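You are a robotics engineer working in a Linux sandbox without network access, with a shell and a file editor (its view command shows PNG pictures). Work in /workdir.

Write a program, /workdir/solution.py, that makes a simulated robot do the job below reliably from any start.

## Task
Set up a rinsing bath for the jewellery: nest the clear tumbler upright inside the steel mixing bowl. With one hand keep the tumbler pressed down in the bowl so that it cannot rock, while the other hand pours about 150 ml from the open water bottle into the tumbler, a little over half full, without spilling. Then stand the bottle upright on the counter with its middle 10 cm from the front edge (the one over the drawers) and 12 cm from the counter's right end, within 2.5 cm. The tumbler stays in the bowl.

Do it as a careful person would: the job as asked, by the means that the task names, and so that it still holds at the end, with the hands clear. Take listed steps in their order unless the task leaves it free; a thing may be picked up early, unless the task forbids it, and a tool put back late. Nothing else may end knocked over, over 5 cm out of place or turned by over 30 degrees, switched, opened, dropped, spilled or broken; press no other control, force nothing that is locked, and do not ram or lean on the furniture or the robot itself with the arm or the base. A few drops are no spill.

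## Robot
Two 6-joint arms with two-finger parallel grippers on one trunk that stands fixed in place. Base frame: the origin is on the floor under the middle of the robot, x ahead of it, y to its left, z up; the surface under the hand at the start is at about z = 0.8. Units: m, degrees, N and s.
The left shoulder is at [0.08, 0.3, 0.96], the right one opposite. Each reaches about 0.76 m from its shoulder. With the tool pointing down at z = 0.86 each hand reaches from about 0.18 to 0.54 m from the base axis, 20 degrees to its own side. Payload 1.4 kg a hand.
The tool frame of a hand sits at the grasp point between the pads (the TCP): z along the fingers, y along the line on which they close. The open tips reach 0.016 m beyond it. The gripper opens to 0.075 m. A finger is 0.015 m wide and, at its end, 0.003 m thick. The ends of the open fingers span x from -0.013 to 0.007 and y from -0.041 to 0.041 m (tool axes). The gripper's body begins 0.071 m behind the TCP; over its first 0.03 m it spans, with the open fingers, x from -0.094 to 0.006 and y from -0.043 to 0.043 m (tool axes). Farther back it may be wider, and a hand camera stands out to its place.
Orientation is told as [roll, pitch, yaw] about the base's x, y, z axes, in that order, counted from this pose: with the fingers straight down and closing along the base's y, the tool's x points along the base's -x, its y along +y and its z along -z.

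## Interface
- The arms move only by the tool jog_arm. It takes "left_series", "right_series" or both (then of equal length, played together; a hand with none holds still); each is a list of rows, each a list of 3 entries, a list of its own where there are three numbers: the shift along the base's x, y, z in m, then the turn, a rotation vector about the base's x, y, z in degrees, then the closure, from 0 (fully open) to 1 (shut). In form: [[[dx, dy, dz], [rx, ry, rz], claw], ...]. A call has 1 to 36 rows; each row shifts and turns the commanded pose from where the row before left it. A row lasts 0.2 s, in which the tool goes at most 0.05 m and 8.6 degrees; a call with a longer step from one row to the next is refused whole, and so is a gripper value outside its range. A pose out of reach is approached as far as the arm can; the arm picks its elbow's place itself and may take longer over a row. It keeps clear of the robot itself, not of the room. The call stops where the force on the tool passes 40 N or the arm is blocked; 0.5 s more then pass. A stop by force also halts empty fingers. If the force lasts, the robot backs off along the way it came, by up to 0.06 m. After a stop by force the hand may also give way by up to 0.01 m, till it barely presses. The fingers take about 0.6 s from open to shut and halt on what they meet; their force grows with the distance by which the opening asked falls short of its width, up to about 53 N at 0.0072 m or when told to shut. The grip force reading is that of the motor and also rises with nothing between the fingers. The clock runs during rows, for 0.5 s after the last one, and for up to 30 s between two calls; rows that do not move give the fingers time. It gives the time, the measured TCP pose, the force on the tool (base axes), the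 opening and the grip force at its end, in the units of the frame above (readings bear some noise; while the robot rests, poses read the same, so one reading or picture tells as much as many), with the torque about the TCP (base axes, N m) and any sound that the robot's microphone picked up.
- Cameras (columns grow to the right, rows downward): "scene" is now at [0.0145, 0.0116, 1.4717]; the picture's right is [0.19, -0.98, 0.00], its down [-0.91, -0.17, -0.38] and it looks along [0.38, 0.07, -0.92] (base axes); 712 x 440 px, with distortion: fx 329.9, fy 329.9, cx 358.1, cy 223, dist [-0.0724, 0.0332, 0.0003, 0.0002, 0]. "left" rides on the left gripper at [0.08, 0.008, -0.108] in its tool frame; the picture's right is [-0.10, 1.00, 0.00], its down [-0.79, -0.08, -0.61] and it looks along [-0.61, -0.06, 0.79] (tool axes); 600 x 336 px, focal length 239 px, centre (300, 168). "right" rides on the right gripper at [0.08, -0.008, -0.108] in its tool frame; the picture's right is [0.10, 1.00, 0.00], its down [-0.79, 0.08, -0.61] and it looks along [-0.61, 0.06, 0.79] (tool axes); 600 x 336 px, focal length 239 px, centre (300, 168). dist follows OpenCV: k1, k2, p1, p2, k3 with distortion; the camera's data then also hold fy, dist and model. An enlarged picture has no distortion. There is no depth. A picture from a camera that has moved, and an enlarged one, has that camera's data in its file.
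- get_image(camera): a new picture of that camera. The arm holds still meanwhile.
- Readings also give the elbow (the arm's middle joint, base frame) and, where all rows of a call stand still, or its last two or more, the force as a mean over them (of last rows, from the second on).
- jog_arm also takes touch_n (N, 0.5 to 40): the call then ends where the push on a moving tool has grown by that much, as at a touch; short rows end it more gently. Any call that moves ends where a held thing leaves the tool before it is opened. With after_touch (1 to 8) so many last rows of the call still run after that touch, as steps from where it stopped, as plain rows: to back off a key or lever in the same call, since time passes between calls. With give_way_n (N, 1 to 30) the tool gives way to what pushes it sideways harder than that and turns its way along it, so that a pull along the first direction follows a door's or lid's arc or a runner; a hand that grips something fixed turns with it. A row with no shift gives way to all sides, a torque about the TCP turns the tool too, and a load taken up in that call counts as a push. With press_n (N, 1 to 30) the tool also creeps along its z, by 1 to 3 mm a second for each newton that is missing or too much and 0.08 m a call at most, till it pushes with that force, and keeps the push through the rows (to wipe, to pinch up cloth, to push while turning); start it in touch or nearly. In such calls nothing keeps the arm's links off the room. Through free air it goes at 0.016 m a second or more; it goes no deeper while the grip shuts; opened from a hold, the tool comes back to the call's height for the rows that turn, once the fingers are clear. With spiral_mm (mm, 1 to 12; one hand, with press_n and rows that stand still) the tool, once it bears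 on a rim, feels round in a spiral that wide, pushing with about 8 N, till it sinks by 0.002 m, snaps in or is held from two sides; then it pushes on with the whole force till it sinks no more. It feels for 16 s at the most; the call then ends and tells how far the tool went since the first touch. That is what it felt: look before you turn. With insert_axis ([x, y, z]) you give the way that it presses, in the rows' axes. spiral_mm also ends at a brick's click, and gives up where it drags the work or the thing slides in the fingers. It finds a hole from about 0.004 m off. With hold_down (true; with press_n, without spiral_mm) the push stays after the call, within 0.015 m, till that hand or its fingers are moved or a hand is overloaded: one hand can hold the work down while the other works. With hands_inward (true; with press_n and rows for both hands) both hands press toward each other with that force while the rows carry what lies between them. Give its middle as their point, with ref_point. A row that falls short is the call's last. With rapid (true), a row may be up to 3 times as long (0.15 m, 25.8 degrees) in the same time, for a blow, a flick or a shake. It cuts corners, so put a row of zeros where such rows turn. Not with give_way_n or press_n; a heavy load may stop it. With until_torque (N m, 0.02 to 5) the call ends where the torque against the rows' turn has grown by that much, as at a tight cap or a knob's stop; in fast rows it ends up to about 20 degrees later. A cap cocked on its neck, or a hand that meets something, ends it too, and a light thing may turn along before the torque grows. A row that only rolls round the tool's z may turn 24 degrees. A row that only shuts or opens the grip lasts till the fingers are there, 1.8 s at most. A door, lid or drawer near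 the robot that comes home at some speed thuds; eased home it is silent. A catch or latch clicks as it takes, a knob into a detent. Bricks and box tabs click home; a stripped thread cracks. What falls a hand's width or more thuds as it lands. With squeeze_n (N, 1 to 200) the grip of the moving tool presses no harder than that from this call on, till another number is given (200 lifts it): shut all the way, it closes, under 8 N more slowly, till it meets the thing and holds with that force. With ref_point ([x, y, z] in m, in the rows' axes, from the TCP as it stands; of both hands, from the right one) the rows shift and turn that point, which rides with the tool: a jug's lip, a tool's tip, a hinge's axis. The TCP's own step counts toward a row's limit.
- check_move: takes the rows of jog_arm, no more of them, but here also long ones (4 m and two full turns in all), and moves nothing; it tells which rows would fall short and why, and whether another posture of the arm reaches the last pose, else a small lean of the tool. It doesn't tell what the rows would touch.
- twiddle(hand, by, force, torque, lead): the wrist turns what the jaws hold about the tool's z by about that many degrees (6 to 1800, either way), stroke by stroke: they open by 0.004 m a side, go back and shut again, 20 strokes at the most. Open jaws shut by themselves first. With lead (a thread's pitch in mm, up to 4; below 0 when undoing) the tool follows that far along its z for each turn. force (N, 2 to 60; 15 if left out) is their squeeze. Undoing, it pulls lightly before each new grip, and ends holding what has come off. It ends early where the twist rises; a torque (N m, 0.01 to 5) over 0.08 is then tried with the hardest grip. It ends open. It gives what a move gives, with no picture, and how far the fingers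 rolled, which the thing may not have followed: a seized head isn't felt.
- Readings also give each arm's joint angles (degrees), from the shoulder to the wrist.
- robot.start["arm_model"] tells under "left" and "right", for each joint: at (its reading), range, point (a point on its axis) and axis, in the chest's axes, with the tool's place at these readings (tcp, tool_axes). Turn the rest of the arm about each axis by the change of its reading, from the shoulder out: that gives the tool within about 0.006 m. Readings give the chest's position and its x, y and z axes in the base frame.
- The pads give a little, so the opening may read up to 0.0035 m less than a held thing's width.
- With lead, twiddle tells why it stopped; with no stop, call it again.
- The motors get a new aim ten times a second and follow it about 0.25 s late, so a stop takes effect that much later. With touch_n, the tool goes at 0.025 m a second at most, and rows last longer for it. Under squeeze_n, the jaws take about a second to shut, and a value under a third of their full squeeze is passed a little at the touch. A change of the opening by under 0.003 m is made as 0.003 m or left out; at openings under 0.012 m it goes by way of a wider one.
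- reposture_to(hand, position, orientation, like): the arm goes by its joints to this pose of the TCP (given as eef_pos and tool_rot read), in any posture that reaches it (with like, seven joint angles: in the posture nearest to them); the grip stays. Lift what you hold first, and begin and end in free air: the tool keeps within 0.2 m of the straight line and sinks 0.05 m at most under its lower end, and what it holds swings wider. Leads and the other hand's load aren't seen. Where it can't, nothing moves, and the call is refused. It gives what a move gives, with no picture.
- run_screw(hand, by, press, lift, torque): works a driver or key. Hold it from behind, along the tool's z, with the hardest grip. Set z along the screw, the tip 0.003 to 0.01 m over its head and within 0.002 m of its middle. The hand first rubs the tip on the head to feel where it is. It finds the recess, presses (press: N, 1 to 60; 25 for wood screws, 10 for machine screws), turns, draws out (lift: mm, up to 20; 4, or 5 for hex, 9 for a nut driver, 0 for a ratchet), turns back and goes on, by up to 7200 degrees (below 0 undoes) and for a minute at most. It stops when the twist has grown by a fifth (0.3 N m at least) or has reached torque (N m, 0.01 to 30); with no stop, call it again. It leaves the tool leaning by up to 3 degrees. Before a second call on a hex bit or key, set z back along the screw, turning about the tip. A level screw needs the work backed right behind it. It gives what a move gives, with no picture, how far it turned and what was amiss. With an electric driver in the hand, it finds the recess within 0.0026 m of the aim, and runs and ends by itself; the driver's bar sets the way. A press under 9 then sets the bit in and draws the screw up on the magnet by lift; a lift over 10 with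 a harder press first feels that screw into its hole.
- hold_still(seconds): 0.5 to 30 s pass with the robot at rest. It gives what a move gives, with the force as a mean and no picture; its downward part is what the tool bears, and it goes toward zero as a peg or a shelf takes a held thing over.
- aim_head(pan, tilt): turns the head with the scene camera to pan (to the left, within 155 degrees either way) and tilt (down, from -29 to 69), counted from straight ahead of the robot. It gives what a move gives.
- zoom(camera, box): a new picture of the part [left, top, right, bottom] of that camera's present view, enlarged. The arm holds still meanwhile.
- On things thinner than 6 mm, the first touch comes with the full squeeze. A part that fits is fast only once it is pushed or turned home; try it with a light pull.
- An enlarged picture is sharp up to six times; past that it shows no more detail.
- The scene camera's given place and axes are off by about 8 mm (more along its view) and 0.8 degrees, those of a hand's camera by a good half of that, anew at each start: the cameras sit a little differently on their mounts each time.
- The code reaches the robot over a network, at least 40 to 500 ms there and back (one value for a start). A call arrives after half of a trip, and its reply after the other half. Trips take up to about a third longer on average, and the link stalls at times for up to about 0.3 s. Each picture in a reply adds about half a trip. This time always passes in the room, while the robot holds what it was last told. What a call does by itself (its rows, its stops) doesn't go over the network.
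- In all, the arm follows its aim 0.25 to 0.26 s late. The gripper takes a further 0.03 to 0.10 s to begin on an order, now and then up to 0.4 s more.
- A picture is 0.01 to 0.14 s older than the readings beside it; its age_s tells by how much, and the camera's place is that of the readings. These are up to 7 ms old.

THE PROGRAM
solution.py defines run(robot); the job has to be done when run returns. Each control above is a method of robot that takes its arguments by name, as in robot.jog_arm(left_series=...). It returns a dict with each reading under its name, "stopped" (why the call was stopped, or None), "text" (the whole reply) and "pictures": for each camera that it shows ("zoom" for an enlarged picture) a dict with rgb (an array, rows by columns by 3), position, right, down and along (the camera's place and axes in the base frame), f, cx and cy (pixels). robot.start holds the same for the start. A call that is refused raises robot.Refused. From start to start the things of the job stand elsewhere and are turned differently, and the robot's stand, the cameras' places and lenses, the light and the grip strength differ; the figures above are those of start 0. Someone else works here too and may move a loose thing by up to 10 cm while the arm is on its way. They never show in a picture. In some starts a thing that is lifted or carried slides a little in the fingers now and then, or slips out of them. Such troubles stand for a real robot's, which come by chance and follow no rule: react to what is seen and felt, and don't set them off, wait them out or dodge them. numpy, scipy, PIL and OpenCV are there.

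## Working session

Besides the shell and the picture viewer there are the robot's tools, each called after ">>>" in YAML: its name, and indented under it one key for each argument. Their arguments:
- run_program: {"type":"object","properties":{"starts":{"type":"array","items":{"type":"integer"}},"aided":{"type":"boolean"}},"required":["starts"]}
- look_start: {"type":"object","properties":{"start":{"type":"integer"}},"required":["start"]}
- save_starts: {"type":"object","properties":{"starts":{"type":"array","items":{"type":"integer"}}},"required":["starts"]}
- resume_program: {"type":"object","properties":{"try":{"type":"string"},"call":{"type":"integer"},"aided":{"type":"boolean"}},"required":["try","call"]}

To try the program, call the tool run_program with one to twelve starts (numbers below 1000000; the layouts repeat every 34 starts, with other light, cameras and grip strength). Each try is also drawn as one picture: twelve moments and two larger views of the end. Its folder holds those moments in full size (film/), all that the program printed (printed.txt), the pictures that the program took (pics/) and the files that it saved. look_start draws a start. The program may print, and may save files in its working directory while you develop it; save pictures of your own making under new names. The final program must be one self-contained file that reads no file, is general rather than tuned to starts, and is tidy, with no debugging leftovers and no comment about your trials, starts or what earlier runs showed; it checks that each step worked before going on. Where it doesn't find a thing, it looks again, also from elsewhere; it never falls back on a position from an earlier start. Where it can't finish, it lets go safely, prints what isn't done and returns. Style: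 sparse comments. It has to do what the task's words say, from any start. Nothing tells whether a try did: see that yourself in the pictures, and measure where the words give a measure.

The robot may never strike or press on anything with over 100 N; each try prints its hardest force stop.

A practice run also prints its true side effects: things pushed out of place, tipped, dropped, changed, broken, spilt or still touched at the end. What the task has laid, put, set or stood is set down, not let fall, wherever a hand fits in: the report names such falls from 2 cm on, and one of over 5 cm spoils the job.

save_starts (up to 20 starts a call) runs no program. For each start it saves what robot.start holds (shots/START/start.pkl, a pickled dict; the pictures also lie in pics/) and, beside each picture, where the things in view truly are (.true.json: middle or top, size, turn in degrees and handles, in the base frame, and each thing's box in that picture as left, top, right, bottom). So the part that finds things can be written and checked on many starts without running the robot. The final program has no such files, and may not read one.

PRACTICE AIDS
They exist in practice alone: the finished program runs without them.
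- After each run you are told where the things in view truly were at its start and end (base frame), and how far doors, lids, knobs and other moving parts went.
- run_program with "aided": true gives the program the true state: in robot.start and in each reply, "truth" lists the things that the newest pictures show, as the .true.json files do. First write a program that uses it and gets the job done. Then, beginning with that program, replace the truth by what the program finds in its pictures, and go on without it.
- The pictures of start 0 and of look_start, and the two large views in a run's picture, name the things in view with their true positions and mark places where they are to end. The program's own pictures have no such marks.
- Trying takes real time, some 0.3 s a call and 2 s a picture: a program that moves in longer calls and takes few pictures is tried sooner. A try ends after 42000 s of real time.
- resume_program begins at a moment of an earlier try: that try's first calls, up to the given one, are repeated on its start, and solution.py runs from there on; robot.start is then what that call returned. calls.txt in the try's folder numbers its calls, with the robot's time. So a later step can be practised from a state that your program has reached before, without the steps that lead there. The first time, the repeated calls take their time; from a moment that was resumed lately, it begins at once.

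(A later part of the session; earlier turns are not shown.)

```bash
cd /workdir && ls && cat build.sh && wc -l src/*.py dev/*.py && cat src/a_kin.py src/b_see.py
```

```text
build.sh
dev
lib.py
pics
runs
shots
solution.py
src
start0
view
#!/bin/bash
cd /workdir; cat src/*.py > lib.py; cat lib.py dev/tail.py > solution.py; python -c "import solution"
   90 src/a_kin.py
  257 src/b_see.py
  213 src/c_arm.py
  254 src/d_job.py
    6 dev/base.py
   24 dev/data.py
   20 dev/e2.py
   31 dev/e3.py
   23 dev/e4.py
   23 dev/e5.py
   34 dev/e6.py
   22 dev/fric.py
   61 dev/geo.py
   11 dev/geo2.py
   60 dev/kin.py
   51 dev/lev.py
   41 dev/logs.py
   11 dev/mont.py
   72 dev/rig.py
   17 dev/ruler.py
  128 dev/see.py
   15 dev/summ.py
    8 dev/t_kin.py
   39 dev/tail.py
   36 dev/truecam.py
    9 dev/truth.py
   30 dev/util.py
   26 dev/weigh.py
   19 dev/x1.py
 1631 total
"""Nest the tumbler in the bowl, pour 150 ml into it while it is held down, and stand the bottle at its place."""
import copy

import cv2
import numpy as np
from scipy.ndimage import maximum_filter
from scipy.optimize import least_squares
from scipy.spatial.transform import Rotation as Rot

UP = np.array([0.0, 0.0, 1.0])
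TOOL_DOWN = np.diag([-1.0, 1.0, -1.0])
COUNTER = 0.8


class Stuck(Exception):
    pass


def turn(axis, degrees):
    return Rot.from_rotvec(degrees * np.asarray(axis, float), degrees=True).as_matrix()


def rotvec(R):
    return Rot.from_matrix(R).as_rotvec(degrees=True)


def unit(v):
    return v / np.linalg.norm(v)


def heading(degrees):
    return np.array([np.cos(np.radians(degrees)), np.sin(np.radians(degrees)), 0.0])


def bearing(v):
    return np.degrees(np.arctan2(v[1], v[0]))


def apart(a, b):
    return np.hypot(a[0] - b[0], a[1] - b[1])


def attitude(azimuth, lean):
    """Tool axes with the fingers leaning out from straight down (0) toward level (90)."""
    return turn(UP, azimuth) @ turn([0, 1, 0], -lean) @ TOOL_DOWN


class Chain:
    """An arm's kinematics. Its joints are azimuth, shoulder, elbow, wrist pitch, swing and roll, in degrees."""
    SHOULDER, UPPER, FORE, BEND, WRIST = 0.02, 0.264, 0.2522, 13.76, 0.074
    HAND = np.array([0.044, 0, 0.1663])
    LOW, HIGH = np.array([-140, -85, 20, -85, -85, -112]), np.array([140, 115, 170, 85, 85, 112])
    STIFFNESS = np.radians([80, 80, 80, 10, 10, 10])

    def __init__(self, base):
        self.base = np.array(base, float)

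    def forward(self, q):
        pitch = q[1] + q[2] + q[3]
        slant = np.radians([q[1], q[1] + q[2] - self.BEND, pitch])
        links = np.array([self.UPPER, self.FORE, self.WRIST])
        knuckle = self.base + (self.SHOULDER + links @ np.sin(slant)) * heading(q[0]) + links @ np.cos(slant) * UP
        R = attitude(q[0], 180 - pitch) @ turn([1, 0, 0], q[4]) @ turn(UP, q[5])
        return knuckle + R @ self.HAND, R

    def inverse(self, p, R, margin=0):
        knuckle = p - R @ self.HAND - self.base
        azimuth = bearing(knuckle)
        out = heading(azimuth)
        pitch = np.degrees(np.arctan2(R[:, 2] @ out, R[2, 2])) % 360
        local = attitude(azimuth, 180 - pitch).T @ R
        swing, roll = np.degrees([np.arctan2(-local[1, 2], local[2, 2]), np.arctan2(-local[0, 1], local[0, 0])])
        r = knuckle @ out - self.SHOULDER - self.WRIST * np.sin(np.radians(pitch))
        h = knuckle[2] - self.WRIST * np.cos(np.radians(pitch))
        c = (r * r + h * h - self.UPPER ** 2 - self.FORE ** 2) / (2 * self.UPPER * self.FORE)
        if abs(c) > 1:
            return None
        fold = np.arccos(c)
        upper = np.degrees(np.arctan2(r, h) - np.arctan2(self.FORE * np.sin(fold), self.UPPER + self.FORE * c))
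        elbow = np.degrees(fold) + self.BEND
        q = np.array([azimuth, upper, elbow, pitch - upper - elbow, swing, roll])
        return q if np.all((q >= self.LOW + margin) & (q <= self.HIGH - margin)) else None

    def give(self, q, place):
        """How far the soft joints yield to one newton of weight at this place in the tool frame."""
        def height(angles):
            p, R = self.forward(angles)
            return (p + R @ place)[2]
        level = height(q)
        return np.array([level - height(q + 0.01 * e) for e in np.eye(6)]) / np.radians(0.01) / self.STIFFNESS


FINGER = np.array([[-0.043, 0, -0.04], [-0.0068, 0, 0.014], [0.006, 0, 0.016], [0.006, 0.003, 0.016],
                   [0.006, 0.008, -0.0115], [0.006, 0.0191, -0.038]])


def lattice(*spans):
    return np.stack(np.meshgrid(*spans, indexing='ij'), -1).reshape(-1, len(spans))


def around(reach, step):
    n = int(round(reach / step))
    return np.arange(-n, n + 1) * step


def climb(score, start, step):
    """The nearest maximum of a score that takes many guesses at once."""
    best, step = np.array(start, float), np.array(step, float) * np.ones(len(start))
    moves = lattice(*[[0, -1, 1]] * len(best))
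    halvings = 0
    for _ in range(60):
        values = score(best + moves * step)
        k = np.argmax(values)
        best = best + moves[k] * step
        if k == 0:
            step, halvings = step / 2, halvings + 1
            if halvings == 4:
                break
    return best, values[k]


def sample(image, pixels):
    flat = pixels.reshape(-1, pixels.shape[-2], 2).astype(np.float32)
    values = np.concatenate([cv2.remap(image, flat[i:i + 30000], None, cv2.INTER_LINEAR) for i in range(0, len(flat), 30000)])
    return values.reshape(pixels.shape[:-1] + image.shape[2:])


def slopes(image, blur):
    smooth = cv2.GaussianBlur(image.astype(np.float32), (0, 0), blur)
    return cv2.Scharr(smooth, cv2.CV_32F, 1, 0) / 32, cv2.Scharr(smooth, cv2.CV_32F, 0, 1) / 32


class View:
    """One picture with its camera. The rows of `axes` are the picture's right, down and along."""

    def __init__(self, picture):
        self.rgb = np.ascontiguousarray(picture['rgb'])
        self.eye = np.array(picture['position'], float)
        self.axes = Rot.from_matrix(np.array([picture[k] for k in ('right', 'down', 'along')], float)).as_matrix()
        self.f, self.middle = float(picture['f']), np.array([picture['cx'], picture['cy']], float)
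        self.grey = cv2.cvtColor(self.rgb, cv2.COLOR_RGB2GRAY)
        self.free = np.ones(self.grey.shape, np.float32)
        self.maps = {}

    def project(self, points):
        d = (np.asarray(points) - self.eye) @ self.axes.T
        return self.middle + self.f * d[..., :2] / np.maximum(d[..., 2:], 1e-3)

    def trace(self, points, tangents):
        pixels = self.project(points)
        way = self.project(points + 1e-4 * tangents) - pixels
        return pixels, way / (np.linalg.norm(way, axis=-1, keepdims=True) + 1e-9)

    def rays(self, pixels):
        xy = (np.asarray(pixels, float) - self.middle) / self.f
        return np.concatenate([xy, np.ones(xy.shape[:-1] + (1,))], -1) @ self.axes

    def on_level(self, pixels, z):
        d = self.rays(pixels)
        return self.eye + d * ((z - self.eye[2]) / d[..., 2:])

    def hide(self, points, margin=3):
        hull = cv2.convexHull(np.clip(self.project(points), -5000, 5000).astype(np.int32))
        cv2.fillConvexPoly(self.free, hull, 0)
        cv2.polylines(self.free, [hull], True, 0, 2 * margin + 1)
        self.maps = {}

    def yellowness(self):
        r, g, b = self.rgb.astype(np.float32).transpose(2, 0, 1)
        return (np.minimum(r, 1.3 * g) - b - 2 * np.maximum(g - r, 0)) / (r + 40)

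    def layers(self, blur, floor):
        """Per pixel: edge direction as a doubled angle scaled by its strength, yellowness, and whether it is in view."""
        if (blur, floor) not in self.maps:
            gx, gy = slopes(60 * np.log(self.grey + 40.0), 0.6)
            xx, yy, xy = (cv2.GaussianBlur(m, (0, 0), blur) for m in (gx * gx, gy * gy, gx * gy))
            energy = xx + yy + 1e-6
            gain = 1 / np.sqrt(energy * (energy + floor ** 2))
            yellow = np.clip(2.5 * self.yellowness() - 0.4, 0, 1)
            layers = [(yy - xx) * gain, -2 * xy * gain, cv2.GaussianBlur(yellow, (0, 0), blur), np.ones_like(yellow)]
            self.maps[blur, floor] = np.dstack(layers) * self.free[..., None]
        return self.maps[blur, floor]


class Shape:
    """The outline of a round thing, from rings (height, radius, arc, weight) and sides (two heights and radii, weight)."""

    def __init__(self, rings, sides=(), yellow=None):
        rows = []
        for h, r, arc, weight in list(rings) + ([yellow] if yellow else []):
            n = int(arc / 10)
            rows += [(h, r, a, 0, 0, weight / n, (h, r, arc, weight) == yellow) for a in np.radians((np.arange(n) + 0.5) * 10 - arc / 2)]
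        for h0, r0, h1, r1, weight in sides:
            rows += [(h0 + u * (h1 - h0), r0 + u * (r1 - r0), 0, side, (r1 - r0) / (h1 - h0), weight / 16, 0)
                     for u in np.linspace(0, 1, 8) for side in (-1, 1)]
        self.h, self.r, self.angle, self.side, self.slope, self.weight, self.yellow = np.array(rows, float).T
        self.weight /= self.weight.sum()

    def outline(self, foot, eye, axis=UP):
        foot = np.asarray(foot)[..., None, :]
        axis = np.broadcast_to(np.asarray(axis)[..., None, :], foot.shape)
        rise = ((eye - foot) * axis).sum(-1)
        toward = eye - foot - rise[..., None] * axis
        distance = np.linalg.norm(toward, axis=-1) + 1e-9
        toward = toward / distance[..., None]
        across = np.cross(axis, toward)
        graze = np.arccos(np.clip((self.r - self.slope * (self.h - rise)) / distance, -1, 1))
        angle = (self.angle + self.side * graze)[..., None]
        radial = np.cos(angle) * toward + np.sin(angle) * across
        tangents = np.where(self.side[:, None] == 0, np.cos(angle) * across - np.sin(angle) * toward, axis + self.slope[:, None] * radial)
        return foot + self.h[:, None] * axis + self.r[:, None] * radial, tangents

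    def match(self, view, foot, axis=UP, blur=1.0, floor=4.0, needed=0.7):
        pixels, way = view.trace(*self.outline(foot, view.eye, axis))
        c, s, yellow, seen = np.moveaxis(sample(view.layers(blur, floor), pixels), -1, 0)
        along = c * (way[..., 0] ** 2 - way[..., 1] ** 2) + s * 2 * way[..., 0] * way[..., 1]
        return np.where(self.yellow > 0, yellow, along) @ self.weight / np.maximum(seen @ self.weight, needed)


COLLAR_HEIGHT, COLLAR_RADIUS = 0.196, 0.0156
TUMBLER = Shape([(0.091, 0.039, 360, 3)], [(0.015, 0.036, 0.085, 0.0395, 1)])
BOWL = Shape([(0.069, 0.079, 360, 3), (0.069, 0.0845, 360, 1)])
BOTTLE = Shape([(0.057, 0.032, 140, 1), (0.107, 0.032, 140, 1)], [(0.058, 0.032, 0.106, 0.032, 1.5), (0.145, 0.0285, 0.178, 0.017, 0.7)], (0.196, 0.016, 240, 2))


def lines_of(view, shortest=16):
    found = cv2.createLineSegmentDetector().detect(view.grey)[0]
    ends = np.zeros((0, 2, 2)) if found is None else found.reshape(-1, 2, 2).astype(float)
    ends = ends[np.linalg.norm(ends[:, 1] - ends[:, 0], axis=1) > shortest]
    return ends[sample(view.free, ends.mean(1)[None])[0] > 0.5] if len(ends) else ends


def squareness(view):
    """A score for small turns of the camera (about its own axes): how many straight edges then run along the room's axes."""
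    ends = lines_of(view)
    length = np.linalg.norm(ends[:, 1] - ends[:, 0], axis=1)
    a, b = view.rays(ends[:, 0]), view.rays(ends[:, 1])
    normal, middle = (m / np.linalg.norm(m, axis=1)[:, None] for m in (np.cross(a, b), a + b))
    leverage = np.maximum(np.sqrt(1 - middle ** 2), 0.15)
    axes = view.axes.copy()

    def score(turns, blur=0.0):
        turned = np.einsum('kij,nj->kni', Rot.from_rotvec(turns @ axes, degrees=True).as_matrix(), normal)
        off = (np.abs(turned) / leverage).min(-1)
        return np.exp(-0.5 * off ** 2 / ((0.004 + 0.35 / length) ** 2 + blur ** 2)) @ np.sqrt(length)
    return score


def finger_fit(view, mount):
    """A score for shifts of the camera on its mount: how well the fingers' dark outline then lies on the picture's."""
    points, tangents = [], []
    for side in (-1, 1):
        knots = (FINGER + [0, view.width / 2, 0]) * [1, side, 1]
        for a, b, n in zip(knots, knots[1:], (14, 4, 2, 6, 12)):
            points += [a + (b - a) * (k + 0.5) / n for k in range(n)]
            tangents += [side * unit(b - a)] * n
    points, tangents = np.array(points) - mount, np.array(tangents)
    gradient = np.dstack(slopes(np.log(view.rgb.max(2) + 15.0), 1.0))
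    own = copy.copy(view)
    own.eye, own.axes = np.zeros(3), view.lens

    def score(shifts):
        pixels, way = own.trace(points - shifts[:, None], tangents)
        g = sample(gradient, pixels)
        return np.tanh((g[..., 0] * way[..., 1] - g[..., 1] * way[..., 0]) / 0.3).mean(-1)
    return score


def hide_gripper(view, tcp, tool, width):
    half = width / 2
    for side in (-1, 1):
        finger = np.array([[0.007, half, 0.017], [0.007, half + 0.004, 0.017], [-0.008, half, 0.016], [-0.07, half, -0.066],
                           [0.007, half, -0.066], [0.007, half + 0.02, -0.038], [0.007, half + 0.031, -0.06], [-0.02, half + 0.03, -0.075]])
        view.hide(tcp + finger * [1, side, 1] @ tool.T)
    body = lattice([0.008, -0.02], [-max(half + 0.03, 0.05), max(half + 0.03, 0.05)], [-0.058, -0.095])
    view.hide(tcp + body @ tool.T)


def search(views, shape, low, high, z=COUNTER, avoid=()):
    """Where the shape stands best in all the views together, as refined in the view that shows it best."""
    xs, ys = (np.arange(a, b, 0.004) for a, b in zip(low, high))
    grid = lattice(xs, ys, [z])
    maps = [np.concatenate([shape.match(view, grid[i:i + 4000], blur=1.8, floor=1.5) for i in range(0, len(grid), 4000)]) for view in views]
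    total = sum(maximum_filter(np.maximum(m, 0).reshape(len(xs), -1), 5).ravel() ** 2 for m in maps)
    for place, radius in avoid:
        total[np.linalg.norm(grid[:, :2] - place[:2], axis=1) < radius] = 0
    near = np.linalg.norm(grid - grid[np.argmax(total)], axis=1) < 0.02
    return max((refine(view, shape, grid[near][np.argmax(m[near])], 0.004) for view, m in zip(views, maps)), key=lambda fit: fit[1])


def refine(view, shape, guess, reach, axis=UP):
    """The shape's foot within some reach of a guess, and how well it fits there."""
    def score(feet, **how):
        return shape.match(view, feet, axis, **how) - 0.02 * ((feet[:, 2] - guess[2]) / 0.008) ** 2
    grid = guess + lattice(around(reach, 0.002), around(reach, 0.002), around(0.01, 0.002))
    rough = score(grid, blur=1.8, floor=1.5)
    return max((climb(score, grid[k], 0.002) for k in np.argsort(-rough)[:4]), key=lambda fit: fit[1])


def find_collar(view, guess, axis):
    """The middle of the yellow ring on the bottle's neck, from the outline of its near half."""
    scale = view.f / np.linalg.norm(guess - view.eye)
    window = np.linalg.norm(np.dstack(np.indices(view.grey.shape)[::-1]) - view.project(guess), axis=-1) < 0.05 * scale
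    yellow = cv2.GaussianBlur(view.yellowness(), (0, 0), 0.00035 * scale) * window
    if not window.any() or yellow.max() < 0.3:
        return None
    level = 0.65 * max(np.percentile(yellow[window], 80), 0) + 0.35 * yellow.max()
    _, labels, stats, middles = cv2.connectedComponentsWithStats((yellow > level).astype(np.uint8))
    areas = np.r_[0, stats[1:, cv2.CC_STAT_AREA]]
    parts = (areas > 0.05 * areas.max()) & (np.linalg.norm(middles - middles[np.argmax(areas)], axis=1) < 0.032 * scale)
    pixels = np.argwhere(parts[labels])[:, ::-1]
    angles = np.radians(bearing(view.trace(guess, -axis)[1]) + around(90, 10))
    ways = np.array([np.cos(angles), np.sin(angles)])
    extents = (pixels @ ways).max(0) + 0.5
    across = unit(np.cross(axis, guess - view.eye))
    ring = np.array([h * axis + COLLAR_RADIUS * turn(axis, a) @ across for a in range(0, 360, 5) for h in (-0.0018, 0.0018)])

    def misfit(middle):
        return ((view.project(middle + ring) @ ways).max(0) - extents) / scale
    fit = least_squares(misfit, guess, loss='soft_l1', f_scale=0.0003, x_scale=0.01)
    return fit.x if np.abs(fit.fun).mean() < 0.0008 and np.linalg.norm(fit.x - guess) < 0.045 else None


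def find_corner(views, inside):
    """The counter's front right corner, from where the colour of its top ends; `inside` is a place on that top."""
    xs, ys = np.arange(0.15, inside[0] + 0.2, 0.002), np.arange(-0.75, inside[1] + 0.25, 0.002)
    plane = lattice(xs, ys, [COUNTER]).reshape(len(xs), len(ys), 3)
    tops, seens = [], []
    for view in views:
        logs = np.log(cv2.GaussianBlur(view.rgb.astype(np.float32), (0, 0), 0.8) + 10)
        tint, seen = np.moveaxis(sample(np.dstack([logs[..., 2] - logs[..., 0], view.free]), view.project(plane)), -1, 0)
        near = (seen > 0.99) & (np.abs(plane[..., 0] - inside[0]) < 0.06) & (np.abs(plane[..., 1] - inside[1]) < 0.2)
        if near.sum() > 500:
            tops.append(np.exp(-0.5 * ((tint - np.median(tint[near])) / 0.06) ** 2))
            seens.append(seen > 0.99)
    if not tops:
        return None

    def onset(top, seen):
        both = seen[:, 4:] & seen[:, :-4]
        count = both.sum((0, 2))
        rise = np.convolve(((top[:, 4:] - top[:, :-4]) * both).sum((0, 2)) / np.maximum(count, 30), [0.25, 0.5, 0.25], 'same')
        return np.argmax(rise) + 2, rise.max()
    top, seen = np.array(tops), np.array(seens)
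    i, front = onset(top[:, xs < inside[0]][:, :, ys > inside[1] - 0.25], seen[:, xs < inside[0]][:, :, ys > inside[1] - 0.25])
    j, end = onset(*(m[:, i + 5:i + 100][:, :, ys < inside[1]].transpose(0, 2, 1) for m in (top, seen)))
    return np.array([xs[i], ys[j], COUNTER]) if min(front, end) > 0.25 else None
```

```bash
cd /workdir && cat src/c_arm.py src/d_job.py dev/tail.py
```

```text
def eased(n):
    u = np.linspace(0, 1, n + 1)[1:]
    return u - np.sin(2 * np.pi * u) / (2 * np.pi) * min(1, 8 / n)


def between(a, b, u):
    return a[0] + u * (b[0] - a[0]), turn(rotvec(b[1] @ a[1].T), u) @ a[1]


class Hand:
    """An arm with its camera. Its poses are true ones, as far as the pictures tell them from the readings."""
    PIVOT = np.array([0.04, 0.0, -0.1])
    OPEN = 0.075

    def __init__(self, robot, side, readings):
        self.robot, self.side, self.readings = robot, side, readings
        model = robot.start['arm_model'][side]['point']
        self.chain = Chain(np.add(robot.start['chest position'], [model[0][0], model[0][1], model[1][2]]))
        self.aim = p, R = self.read()
        self.listed_mount = R.T @ (np.array(robot.start['pictures'][side]['position']) - p)
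        self.mount, self.skew = self.listed_mount, np.eye(3)
        self.claw, self.weight, self.load_at, self.way = 0.0, 0.0, np.zeros(3), np.zeros(6)

    @property
    def width(self):
        return self.readings[self.side + '_gripper_width']

    def read(self):
        angles = self.readings[self.side + '_tool_rot']
        return np.array(self.readings[self.side + '_eef_pos']), Rot.from_euler('xyz', angles, degrees=True).as_matrix() @ TOOL_DOWN

    def true(self, p, R):
        return p + R @ (self.PIVOT - self.skew @ self.PIVOT), R @ self.skew

    def pose(self):
        return self.true(*self.read())

    def solve(self, p, R, margin=0):
        R = R @ self.skew.T
        return self.chain.inverse(p - R @ (self.PIVOT - self.skew @ self.PIVOT), R, margin)

    def reaches(self, poses, margin=3):
        return all(self.solve(*pose, margin) is not None for pose in poses)

    def joints(self, pose=None):
        q = self.chain.inverse(*self.read(), -5) if pose is None else self.solve(*pose, -2)
        if q is None:
            raise Stuck(f'the {self.side} hand cannot reach its place')
        return q

    def lead(self, q, weight):
        """How far the aim has to lie off the joints, against their friction and the load."""
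        reach = apart(self.chain.forward(q)[0], self.chain.base)
        lead = np.array([0.18, 1.35 * reach, 0.38, 0.38, 0.16, 0.2]) * (1 + 0.06 * max(weight, 0)) * self.way
        return lead - weight * self.chain.give(q, self.load_at) if weight else lead

    def lag(self):
        aim = self.chain.inverse(*self.aim, -30)
        return self.lead(self.joints(), self.weight) if aim is None else aim - self.joints()

    def send(self, aims, rest=1, **options):
        """Jog through these commanded poses. The robot keeps its aim between calls, so it is tracked here."""
        aims = [self.aim] + list(aims)
        aims += [aims[-1]] * rest
        for i in range(0, len(aims) - 1, 36):
            part = aims[i:i + 37]
            rows = [[(b[0] - a[0]).tolist(), rotvec(b[1] @ a[1].T).tolist(), self.claw] for a, b in zip(part, part[1:])]
            reply = self.robot.jog_arm(**{self.side + '_series': rows}, **options)
            self.readings.update(reply)
            self.aim = part[-1]
            if reply['stopped'] or 'out of reach' in reply['text']:
                q = self.joints()
                self.aim = self.chain.forward(q + self.lead(q, self.weight))
            if reply['stopped']:
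                raise Stuck(f'the {self.side} hand was stopped: {reply["stopped"]}')

    def follow(self, path, weight=None, rest=1):
        """Run along a path of joint angles; the load may change on the way. What the lead does not explain fades out."""
        path = [self.joints()] + list(path)
        weight = self.weight if weight is None else weight
        extra = self.lag() - self.lead(path[0], self.weight)
        limit, memory = (2.5, 40) if weight > 0 else (0.8, 2)
        kept, aims = np.clip(extra, -limit, limit), []
        for k, q in enumerate(path[1:], 1):
            u = k / (len(path) - 1)
            self.way = np.clip(self.way + (q - path[k - 1]) / 0.12, -1, 1)
            rest_of_lag = kept * np.exp(-np.abs(q - path[0]) / memory) + (extra - kept) * (1 - u)
            aims.append(self.chain.forward(q + self.lead(q, self.weight + u * (weight - self.weight)) + rest_of_lag))
        self.weight = weight
        self.send(aims, rest)

    def line(self, pose, speed=0.08, spin=25, **how):
        start = self.pose()
        seconds = max(np.linalg.norm(pose[0] - start[0]) / speed, np.linalg.norm(rotvec(pose[1] @ start[1].T)) / spin)
        self.follow([self.joints(between(start, pose, u)) for u in eased(2 + int(seconds / 0.2))], **how)

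    def go(self, pose, within=0.002, **how):
        """A straight move with corrections. Returns how far off the hand ended."""
        self.line(pose, **how)
        for k in range(4):
            p, R = self.pose()
            short, askew = np.linalg.norm(p - pose[0]), np.linalg.norm(rotvec(R @ pose[1].T))
            if k == 3 or short < within and askew < 400 * within:
                note('      go', k, short * 1000, askew)
                return short
            self.line(pose)

    def sweep(self, pose):
        """A move in free air, by the joints."""
        start, end = self.joints(), self.joints(pose)
        self.follow([start + u * (end - start) for u in eased(3 + int(np.abs(end - start).max() / 3))])

    def rise(self, z):
        """Straight up, leaning out only as far as the wrist needs."""
        p, R = self.pose()
        axis, lean, path = heading(bearing(p - self.chain.base) + 90), 0, []
        for u in eased(3 + int(max(z - p[2], 0) / 0.015)):
            place = p + u * max(z - p[2], 0) * UP
            while lean < 60 and not self.reaches([(place, turn(axis, -lean) @ R)], 1):
                lean += 1
            path.append(self.joints((place, turn(axis, -lean) @ R)))
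        self.follow(path)

    def bear(self, weight):
        """Take up or put off a load, or press (below zero), without leaving the pose."""
        self.follow([self.joints()] * (3 + int(2 * abs(weight - self.weight))), weight)

    def heft(self):
        """A rough weight of the load, from how the joints lag."""
        q = self.joints()
        give = self.chain.give(q, self.load_at)
        self.weight = max((self.lead(q, 0) - self.lag()) @ give / (give @ give), 0.01)
        return self.weight

    def weigh(self, q, strokes=6):
        """The load in newtons, but for an offset that belongs to this aim. Strokes from both sides cancel the friction."""
        def height(angles):
            p, R = self.chain.forward(angles)
            return (p + R @ self.load_at)[2]
        heights = []
        for sign in [1, -1] * (strokes // 2):
            start, far = self.chain.inverse(*self.aim, -30), q + sign * np.array([0, 2, 2, 2.5, 0, 0])
            self.send([self.chain.forward(a + u * (b - a)) for a, b in ((start, far), (far, q)) for u in eased(5)], 2)
            self.way = -sign * np.array([0, 1, 1, 1, 0, 0])
            heights.append(height(self.joints()))
        return (height(q) - np.mean(heights)) / (height(q) - height(q + self.chain.give(q, self.load_at)))

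    def grip(self, width, **options):
        self.claw = float(np.clip(1 - width / self.OPEN, 0, 1))
        self.send([], 3, **options)
        return self.width

    def picture(self, box=None):
        reply = self.robot.get_image(camera=self.side) if box is None else self.robot.zoom(camera=self.side, box=box)
        view = View(reply['pictures'][self.side if box is None else 'zoom'])
        view.read, view.width = self.read(), self.width
        view.lens = view.axes @ view.read[1]
        return view

    def place_camera(self, view):
        tcp, tool = self.true(*view.read)
        view.eye, view.axes = tcp + tool @ self.mount, view.lens @ tool.T
        hide_gripper(view, tcp, tool, view.width)

    def level(self, views, reach, firmness):
        """Correct the tool's axes by the straight edges of the room."""
        for view in views:
            self.place_camera(view)
        scores = [squareness(view) for view in views]

        def score(turns, blur=0.0):
            return sum(s(turns, blur) for s in scores) - firmness * (turns ** 2).sum(-1)
        grid = lattice(*[around(reach, 1.25)] * 3)
        twist, _ = climb(score, grid[np.argmax(score(grid, 0.01))], 0.6)
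        self.skew = self.skew @ turn(twist @ views[0].lens, 1)
        for view in views:
            self.place_camera(view)

    def calibrate(self, views):
        """Find from pictures of the open fingers and the room where the camera sits and how the tool truly points."""
        scores = [finger_fit(view, self.listed_mount) for view in views]

        def score(shifts):
            return sum(s(shifts) for s in scores)
        grid = lattice(*[around(0.014, 0.002)] * 3)
        self.mount = self.listed_mount + climb(score, grid[np.argmax(score(grid))], 0.001)[0]
        self.level(views, 8.75, 0.2)

    def look(self):
        view = self.picture()
        self.level([view], 2.5, 8)
        return view

    def close_up(self, view, target, radius):
        """An enlarged picture of a target in a view that has just been taken."""
        size = np.array(view.grey.shape[::-1])
        half = np.clip(view.f * radius / np.linalg.norm(target - view.eye), 30, size[1] / 2 - 1) * size / size[1]
        middle = np.clip(view.project(target), half, size - half)
        close = self.picture([int(v) for v in np.r_[middle - half, middle + half]])
        self.place_camera(close)
        return close

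    def face(self, target, distance, lean):
        """Put the camera where the target shows below the fingers, about this far away."""
        azimuth = bearing(target - self.chain.base)
        for lean in range(lean, 70, 2):
            R = attitude(azimuth, lean)
            pose = target - distance * attitude(azimuth, lean + 19)[:, 2] - R @ self.mount, R
            if self.reaches([pose]):
                return self.sweep(pose)
        raise Stuck(f'the {self.side} hand cannot get a view')


class Job:
    LOOKOUTS = {'left': [(0.30, 0.22, 1.07, -5, 18), (0.46, 0.2, 1.06, -10, 27)],
                'right': [(0.43, -0.2, 1.08, 8, 26), (0.26, -0.24, 1.07, 5, 18)]}
    TUMBLER_HEIGHT, TUMBLER_WEIGHT, BOWL_FLOOR = 0.092, 2.3, 0.004
    GRASP_HEIGHT, GRASP_LEAN = 0.08, 72

    def __init__(self, robot):
        self.robot, self.readings = robot, dict(robot.start)
        self.left, self.right = (Hand(robot, side, self.readings) for side in ('left', 'right'))

    def lookout(self, hand, k):
        x, y, z, azimuth, lean = self.LOOKOUTS[hand.side][k]
        hand.sweep((np.array([x, y, z]), attitude(azimuth, lean)))

    def survey(self):
        views = {}
        for hand in (self.left, self.right):
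            views[hand.side] = [hand.picture()]
            hand.rise(1.07)
        for hand in (self.left, self.right):
            for k in range(2):
                self.lookout(hand, k)
                views[hand.side].append(hand.picture())
            hand.calibrate(views[hand.side])
        left, right = views['left'][1:], views['right'][1:]
        self.bowl, a = search(left + right, BOWL, (0.3, -0.3), (0.76, 0.35))
        self.tumbler, b = search(left + right, TUMBLER, (0.3, -0.15), (0.76, 0.5), avoid=[(self.bowl, 0.11)])
        self.bottle, c = search(right, BOTTLE, (0.3, -0.5), (0.76, 0.1), avoid=[(self.bowl, 0.11)])
        self.corner = find_corner(right, self.bowl)
        note('survey', a, b, c, bowl=self.bowl, tumbler=self.tumbler, bottle=self.bottle, corner=self.corner)

    def pinch(self, foot, above=0.0, roll=4):
        """The left hand's pose on the tumbler's rim, rolled to suit its tapering wall."""
        azimuth = bearing(foot - self.left.chain.base) - 10
        rim = foot + (self.TUMBLER_HEIGHT - 0.005 + above) * UP + 0.0355 * heading(azimuth + 90)
        return rim, turn(heading(azimuth), -roll) @ attitude(azimuth, self.lean)

    def take_tumbler(self):
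        hand = self.left
        self.lean = 60
        while self.lean < 70 and not hand.reaches([self.pinch(self.bowl, 0.1), self.pinch(self.tumbler, 0.1)]):
            self.lean += 1
        hand.face(self.tumbler + 0.05 * UP, 0.27, 30)
        self.tumbler, score = refine(hand.look(), TUMBLER, self.tumbler, 0.016)
        note('face', score, tumbler=self.tumbler)
        hand.sweep(self.pinch(self.tumbler, 0.06))
        hand.grip(0.04)
        hand.go(self.pinch(self.tumbler, 0.045), 0.004)
        self.tumbler, score = refine(hand.look(), TUMBLER, self.tumbler, 0.012)
        note('above', score, tumbler=self.tumbler)
        hand.go(self.pinch(self.tumbler, 0.025), 0.003)
        hand.go(self.pinch(self.tumbler), speed=0.03)
        hand.grip(0, squeeze_n=30)
        p, R = hand.pose()
        self.foot_in_hand = R.T @ (self.tumbler - p)
        hand.load_at = R.T @ (self.tumbler + 0.04 * UP - p)
        hand.look()
        note('pinched', hand.width, tumbler=self.tumbler)
        hand.line((p + 0.015 * UP, R), speed=0.012, weight=self.TUMBLER_WEIGHT)
        note('taken', *(hand.pose()[0] - p))
        hand.line(self.pinch(self.tumbler, 0.1))
        note('heft', hand.heft())
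        hand.look()

    def nest(self):
        hand = self.left
        for above in (0.1, 0.035, 0.02):
            hand.go(self.pinch(self.bowl, above), 0.003)
            view = hand.look()
            foot, score = refine(view, BOWL, self.bowl, 0.016)
            p, R = hand.pose()
            note('nest', above, score, bowl=foot, tumbler=p + R @ self.foot_in_hand)
            self.right.look()
            if score > 0.45 and above < 0.05:
                self.bowl = foot
        hand.go(self.pinch(self.bowl, 0.01), speed=0.02)
        hand.line(self.pinch(self.bowl, self.BOWL_FLOOR), speed=0.005, weight=0)
        hand.grip(0.03)
        self.tumbler = self.bowl + self.BOWL_FLOOR * UP
        hand.go(self.pinch(self.tumbler, roll=0), 0.003)
        hand.look()
        note('seated', tumbler=self.tumbler)
        hand.grip(0)
        p, R = hand.pose()
        hand.load_at = np.zeros(3)
        hand.bear(-5)
        hand.look()
        self.right.look()
        note('held', hand.width, *(hand.pose()[0] - p), *rotvec(hand.pose()[1] @ R.T), *self.readings['left_ft_force'], tumbler=self.tumbler)

    def clasp(self, foot, azimuth, back=0.0, above=0.0):
        return foot + (self.GRASP_HEIGHT + above) * UP - back * heading(azimuth), attitude(azimuth, self.GRASP_LEAN)

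    def approach_azimuth(self, foot):
        hand = self.right
        for extra in range(0, 70, 5):
            azimuth = bearing(foot - hand.chain.base) + extra
            if hand.reaches([self.clasp(foot, azimuth, back) for back in (0, 0.08)], 5):
                return azimuth
        raise Stuck('the bottle is out of reach')

    def take_bottle(self):
        hand = self.right
        self.bottle, score = refine(hand.look(), BOTTLE, self.bottle, 0.016)
        seen_from_above = self.bottle
        azimuth = self.approach_azimuth(self.bottle)
        hand.sweep(self.clasp(self.bottle, azimuth, 0.1, 0.1))
        for back, above in ((0.1, 0.1), (0.07, 0), (0.035, 0), (0, 0)):
            hand.go(self.clasp(self.bottle, azimuth, back, above), 0.01 if above else 0.002, speed=0.06)
            view = hand.look()
            foot, score = refine(view, BOTTLE, self.bottle, 0.016)
            note('bottle', score, bottle=foot)
            if above: hand.close_up(view, foot + 0.17 * UP, 0.045)
            if score > 0.35:
                self.bottle = foot
        hand.grip(0, squeeze_n=30)
        hand.look()
        p, R = hand.pose()
        self.foot_in_hand = R.T @ (self.bottle - p)
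        self.axis_in_hand = R.T @ UP
        self.goal = self.corner + [0.10, 0.12, 0] + (self.bottle - seen_from_above) * [1, 1, 0]
        self.goal[2] = self.bottle[2]
        hand.load_at = R.T @ (self.bottle + 0.085 * UP - p)
        hand.line((p + 0.02 * UP, R), speed=0.01, weight=4.5)
        note('taken', hand.width, *(hand.pose()[0] - p), *rotvec(hand.pose()[1] @ R.T))
        hand.line((p + 0.1 * UP, R), speed=0.05)
        note('heft', hand.heft())
        hand.look()

    POUR = np.array([(0, 0.16, 0.18), (20, 0.11, 0.15), (38, 0.065, 0.112), (50, 0.02, 0.082), (60, 0.014, 0.058),
                     (70, 0.012, 0.038), (80, 0.012, 0.026), (90, 0.012, 0.022)])

    def pouring(self, tilt, off=0.0):
        """The right hand's pose with the bottle tipped this far toward the tumbler."""
        back, above = (np.interp(tilt, self.POUR[:, 0], self.POUR[:, k]) for k in (1, 2))
        bottle = turn(UP, 92) @ turn([0, 1, 0], tilt)
        lip = self.target + above * UP - back * heading(92) + off
        R = bottle @ attitude(-50, self.GRASP_LEAN)
        return lip - bottle @ [0.012, 0, 0.213] - R @ self.foot_in_hand, R

    def tip(self, start, end, rate):
        hand = self.right
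        hand.follow([hand.joints(self.pouring(start + u * (end - start))) for u in eased(2 + int(abs(end - start) / rate / 0.2))])

    def collar_error(self, tag):
        p, R = self.right.pose()
        axis = R @ self.axis_in_hand
        guess = p + R @ self.foot_in_hand + COLLAR_HEIGHT * axis
        view = self.left.look()
        rough = find_collar(view, guess + self.offset, axis)
        close = self.left.close_up(view, guess + self.offset if rough is None else rough, 0.03)
        seen = find_collar(close, guess + self.offset if rough is None else rough, axis)
        q, S = self.left.pose()
        rim = q - 0.0365 * heading(bearing(S[:, 2]) + 90) + 0.005 * UP
        ring_note(tag, seen, rim, guess, axis)
        return None if seen is None else seen - guess

    def pour(self):
        hand = self.right
        p, R = self.left.pose()
        side = heading(bearing(R[:, 2]) + 90)
        rim = self.target = p - 0.0365 * side + 0.005 * UP
        self.offset = np.zeros(3)
        p, R = self.pouring(0)
        hand.line((p + 0.04 * UP, R), speed=0.06)
        hand.go((p, R))
        q = hand.chain.inverse(*hand.aim)
        w0 = hand.weigh(q)
        note('weigh', w0, hand.weigh(q))
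        def level(h):
            p, R = hand.pose()
            self.left.close_up(self.left.look(), p + R @ self.foot_in_hand + h * UP + self.offset, 0.05)
            hand.look()
        level(0.17)
        self.tip(0, 30, 15)
        for k in range(2):
            hand.go(self.pouring(42, -0.025 * side - 0.02 * heading(92)), 0.003)
            error = self.collar_error('standoff')
            if error is not None:
                self.offset = error
                self.target = rim - error
        hand.go(self.pouring(42), 0.003)
        for top in (79, 82, 84):
            self.tip(42, 58, 8)
            self.collar_error('58')
            self.tip(58, top - 6, 4)
            self.tip(top - 6, top, 2)
            self.left.look()
            self.readings.update(self.robot.hold_still(seconds=3))
            hand.look()
            self.collar_error('top')
            note(f'   tilt {top}', np.degrees(np.arccos((hand.pose()[1] @ self.axis_in_hand)[2])), *self.readings['left_mean force'])
            self.tip(top, 45, 12)
            self.tip(45, 0, 15)
            hand.heft()
            note('weigh', w0 - hand.weigh(q), w0 - hand.weigh(q))
            level(0.125)
            if top < 84: self.tip(0, 42, 15)

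    def stand_bottle(self):
        hand = self.right
        azimuth = self.approach_azimuth(self.goal)
        R = attitude(azimuth, self.GRASP_LEAN)
        p = self.goal - R @ self.foot_in_hand
        hand.line((hand.pose()[0] + 0.03 * UP, hand.pose()[1]))
        hand.line((p + 0.09 * UP, R), speed=0.06)
        hand.go((p + 0.015 * UP, R), speed=0.04)
        hand.look()
        note('over', bottle=self.goal + 0.015 * UP)
        hand.line((p, R), speed=0.004, weight=0)
        hand.look()
        note('down', *(hand.pose()[0] - p), *rotvec(hand.pose()[1] @ R.T), bottle=self.goal)
        hand.grip(0.075)
        note('open', *(hand.pose()[0] - p), *rotvec(hand.pose()[1] @ R.T))
        p, R = hand.pose()
        hand.line((p - 0.06 * heading(azimuth) + 0.02 * UP, R), speed=0.04)
        hand.line((p - 0.075 * heading(azimuth) + 0.1 * UP, R))
        view = hand.look()
        hand.close_up(view, self.goal + 0.13 * UP, 0.04)
        hand.line((p - 0.06 * heading(azimuth) + 0.2 * UP, R))
        self.lookout(hand, 1)
        view = hand.look()
        foot, score = refine(view, BOTTLE, self.goal, 0.03)
        corner = find_corner([view], self.bowl)
        note('stood', score, *(foot - corner - [0.1, 0.12, 0]), bottle=foot, corner=corner)
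        hand.close_up(view, self.goal + 0.13 * UP, 0.04)

    def let_go(self):
        hand = self.left
        p, R = hand.pose()
        hand.bear(0)
        note('eased', *(hand.pose()[0] - p))
        hand.grip(0.03)
        note('opened', *(hand.pose()[0] - p))
        hand.line((p + 0.06 * UP, R), speed=0.03)
        for distance, lean in ((0.22, 30), (0.22, 10)):
            hand.face(self.tumbler + 0.07 * UP, distance, lean)
            view = hand.look()
            foot, score = refine(view, TUMBLER, self.tumbler, 0.016)
            note('left', score, tumbler=foot)
            hand.close_up(view, foot + 0.06 * UP, 0.06)


def run(robot):
    job = Job(robot)
    job.survey()
    job.take_tumbler()
    job.nest()
    job.take_bottle()
    job.pour()
    job.stand_bottle()
    job.let_go()


import pickle, time, traceback
_run, _log, _truth = run, [], {}
_names = {'bowl': ('wash bowl', .035), 'tumbler': ('tumbler', .046), 'bottle': ('water bottle', .1065)}
def note(tag, *values, **places):
    text = f'{len(_log) - 1} {tag} ' + ' '.join(f'{v:.3f}' if abs(v) < 1 else f'{v:.1f}' for v in values)
    for k, p in places.items():
        t = _truth.get(_names[k][0]) if k in _names else _truth.get('lid')
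        if p is None: text += f' {k} None'
        elif t:
            true = np.array(t['centre']) - ([0, 0, _names[k][1]] if k in _names else [.21, .15, .006])
            text += f' {k}{np.round((p - true) * 1000).astype(int).tolist()}'.replace(', ', ',') + (f"t{t['tilt']}" if t.get('tilt') else '')
        else: text += f' {k}@{np.round(p * 1000).astype(int).tolist()}'.replace(', ', ',')
    _notes.append(text)
_notes = []
class _Proxy:
    def __init__(self, robot):
        self._r = robot; self.start = robot.start; self.Refused = robot.Refused; self._keep('start', {}, robot.start)
    def _keep(self, name, kw, r):
        for t in r.get('truth') or []:
            if 'centre' in t: _truth[t['name']] = t
        e = dict(r); e['pictures'] = {c: {**p, 'rgb': cv2.imencode('.png', p['rgb'])[1].tobytes()} for c, p in (r.get('pictures') or {}).items()}
        _log.append((name, kw, e)); return r
    def __getattr__(self, name):
        return lambda **kw: self._keep(name, kw, getattr(self._r, name)(**kw))
def run(robot):
    try: _run(_Proxy(robot))
    except Exception: _notes.append(traceback.format_exc()); print(traceback.format_exc()[-300:])
    finally: pickle.dump(_log, open('log.pkl', 'wb')); open('notes.txt', 'w').write('\n'.join(_notes) + '\n')

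def ring_note(tag, seen, rim, guess, axis):
    b, t = _truth.get('water bottle'), _truth.get('tumbler')
    f = lambda v: str(np.round(v * 1000).astype(int).tolist()).replace(', ', ',')
    text = f'{len(_log) - 1} ring {tag} ' + ('None' if seen is None else f'seen-rim {f(seen - rim)} seen-guess {f(seen - guess)}')
    if b and t:
        ring = np.array(b['centre']) + (0.196 - 0.1065) * axis
        text += f" true {f(ring - np.array(t['centre']) - 0.046 * UP)} t{b.get('tilt')} tumbler t{t.get('tilt', 0)}"
    _notes.append(text)
```

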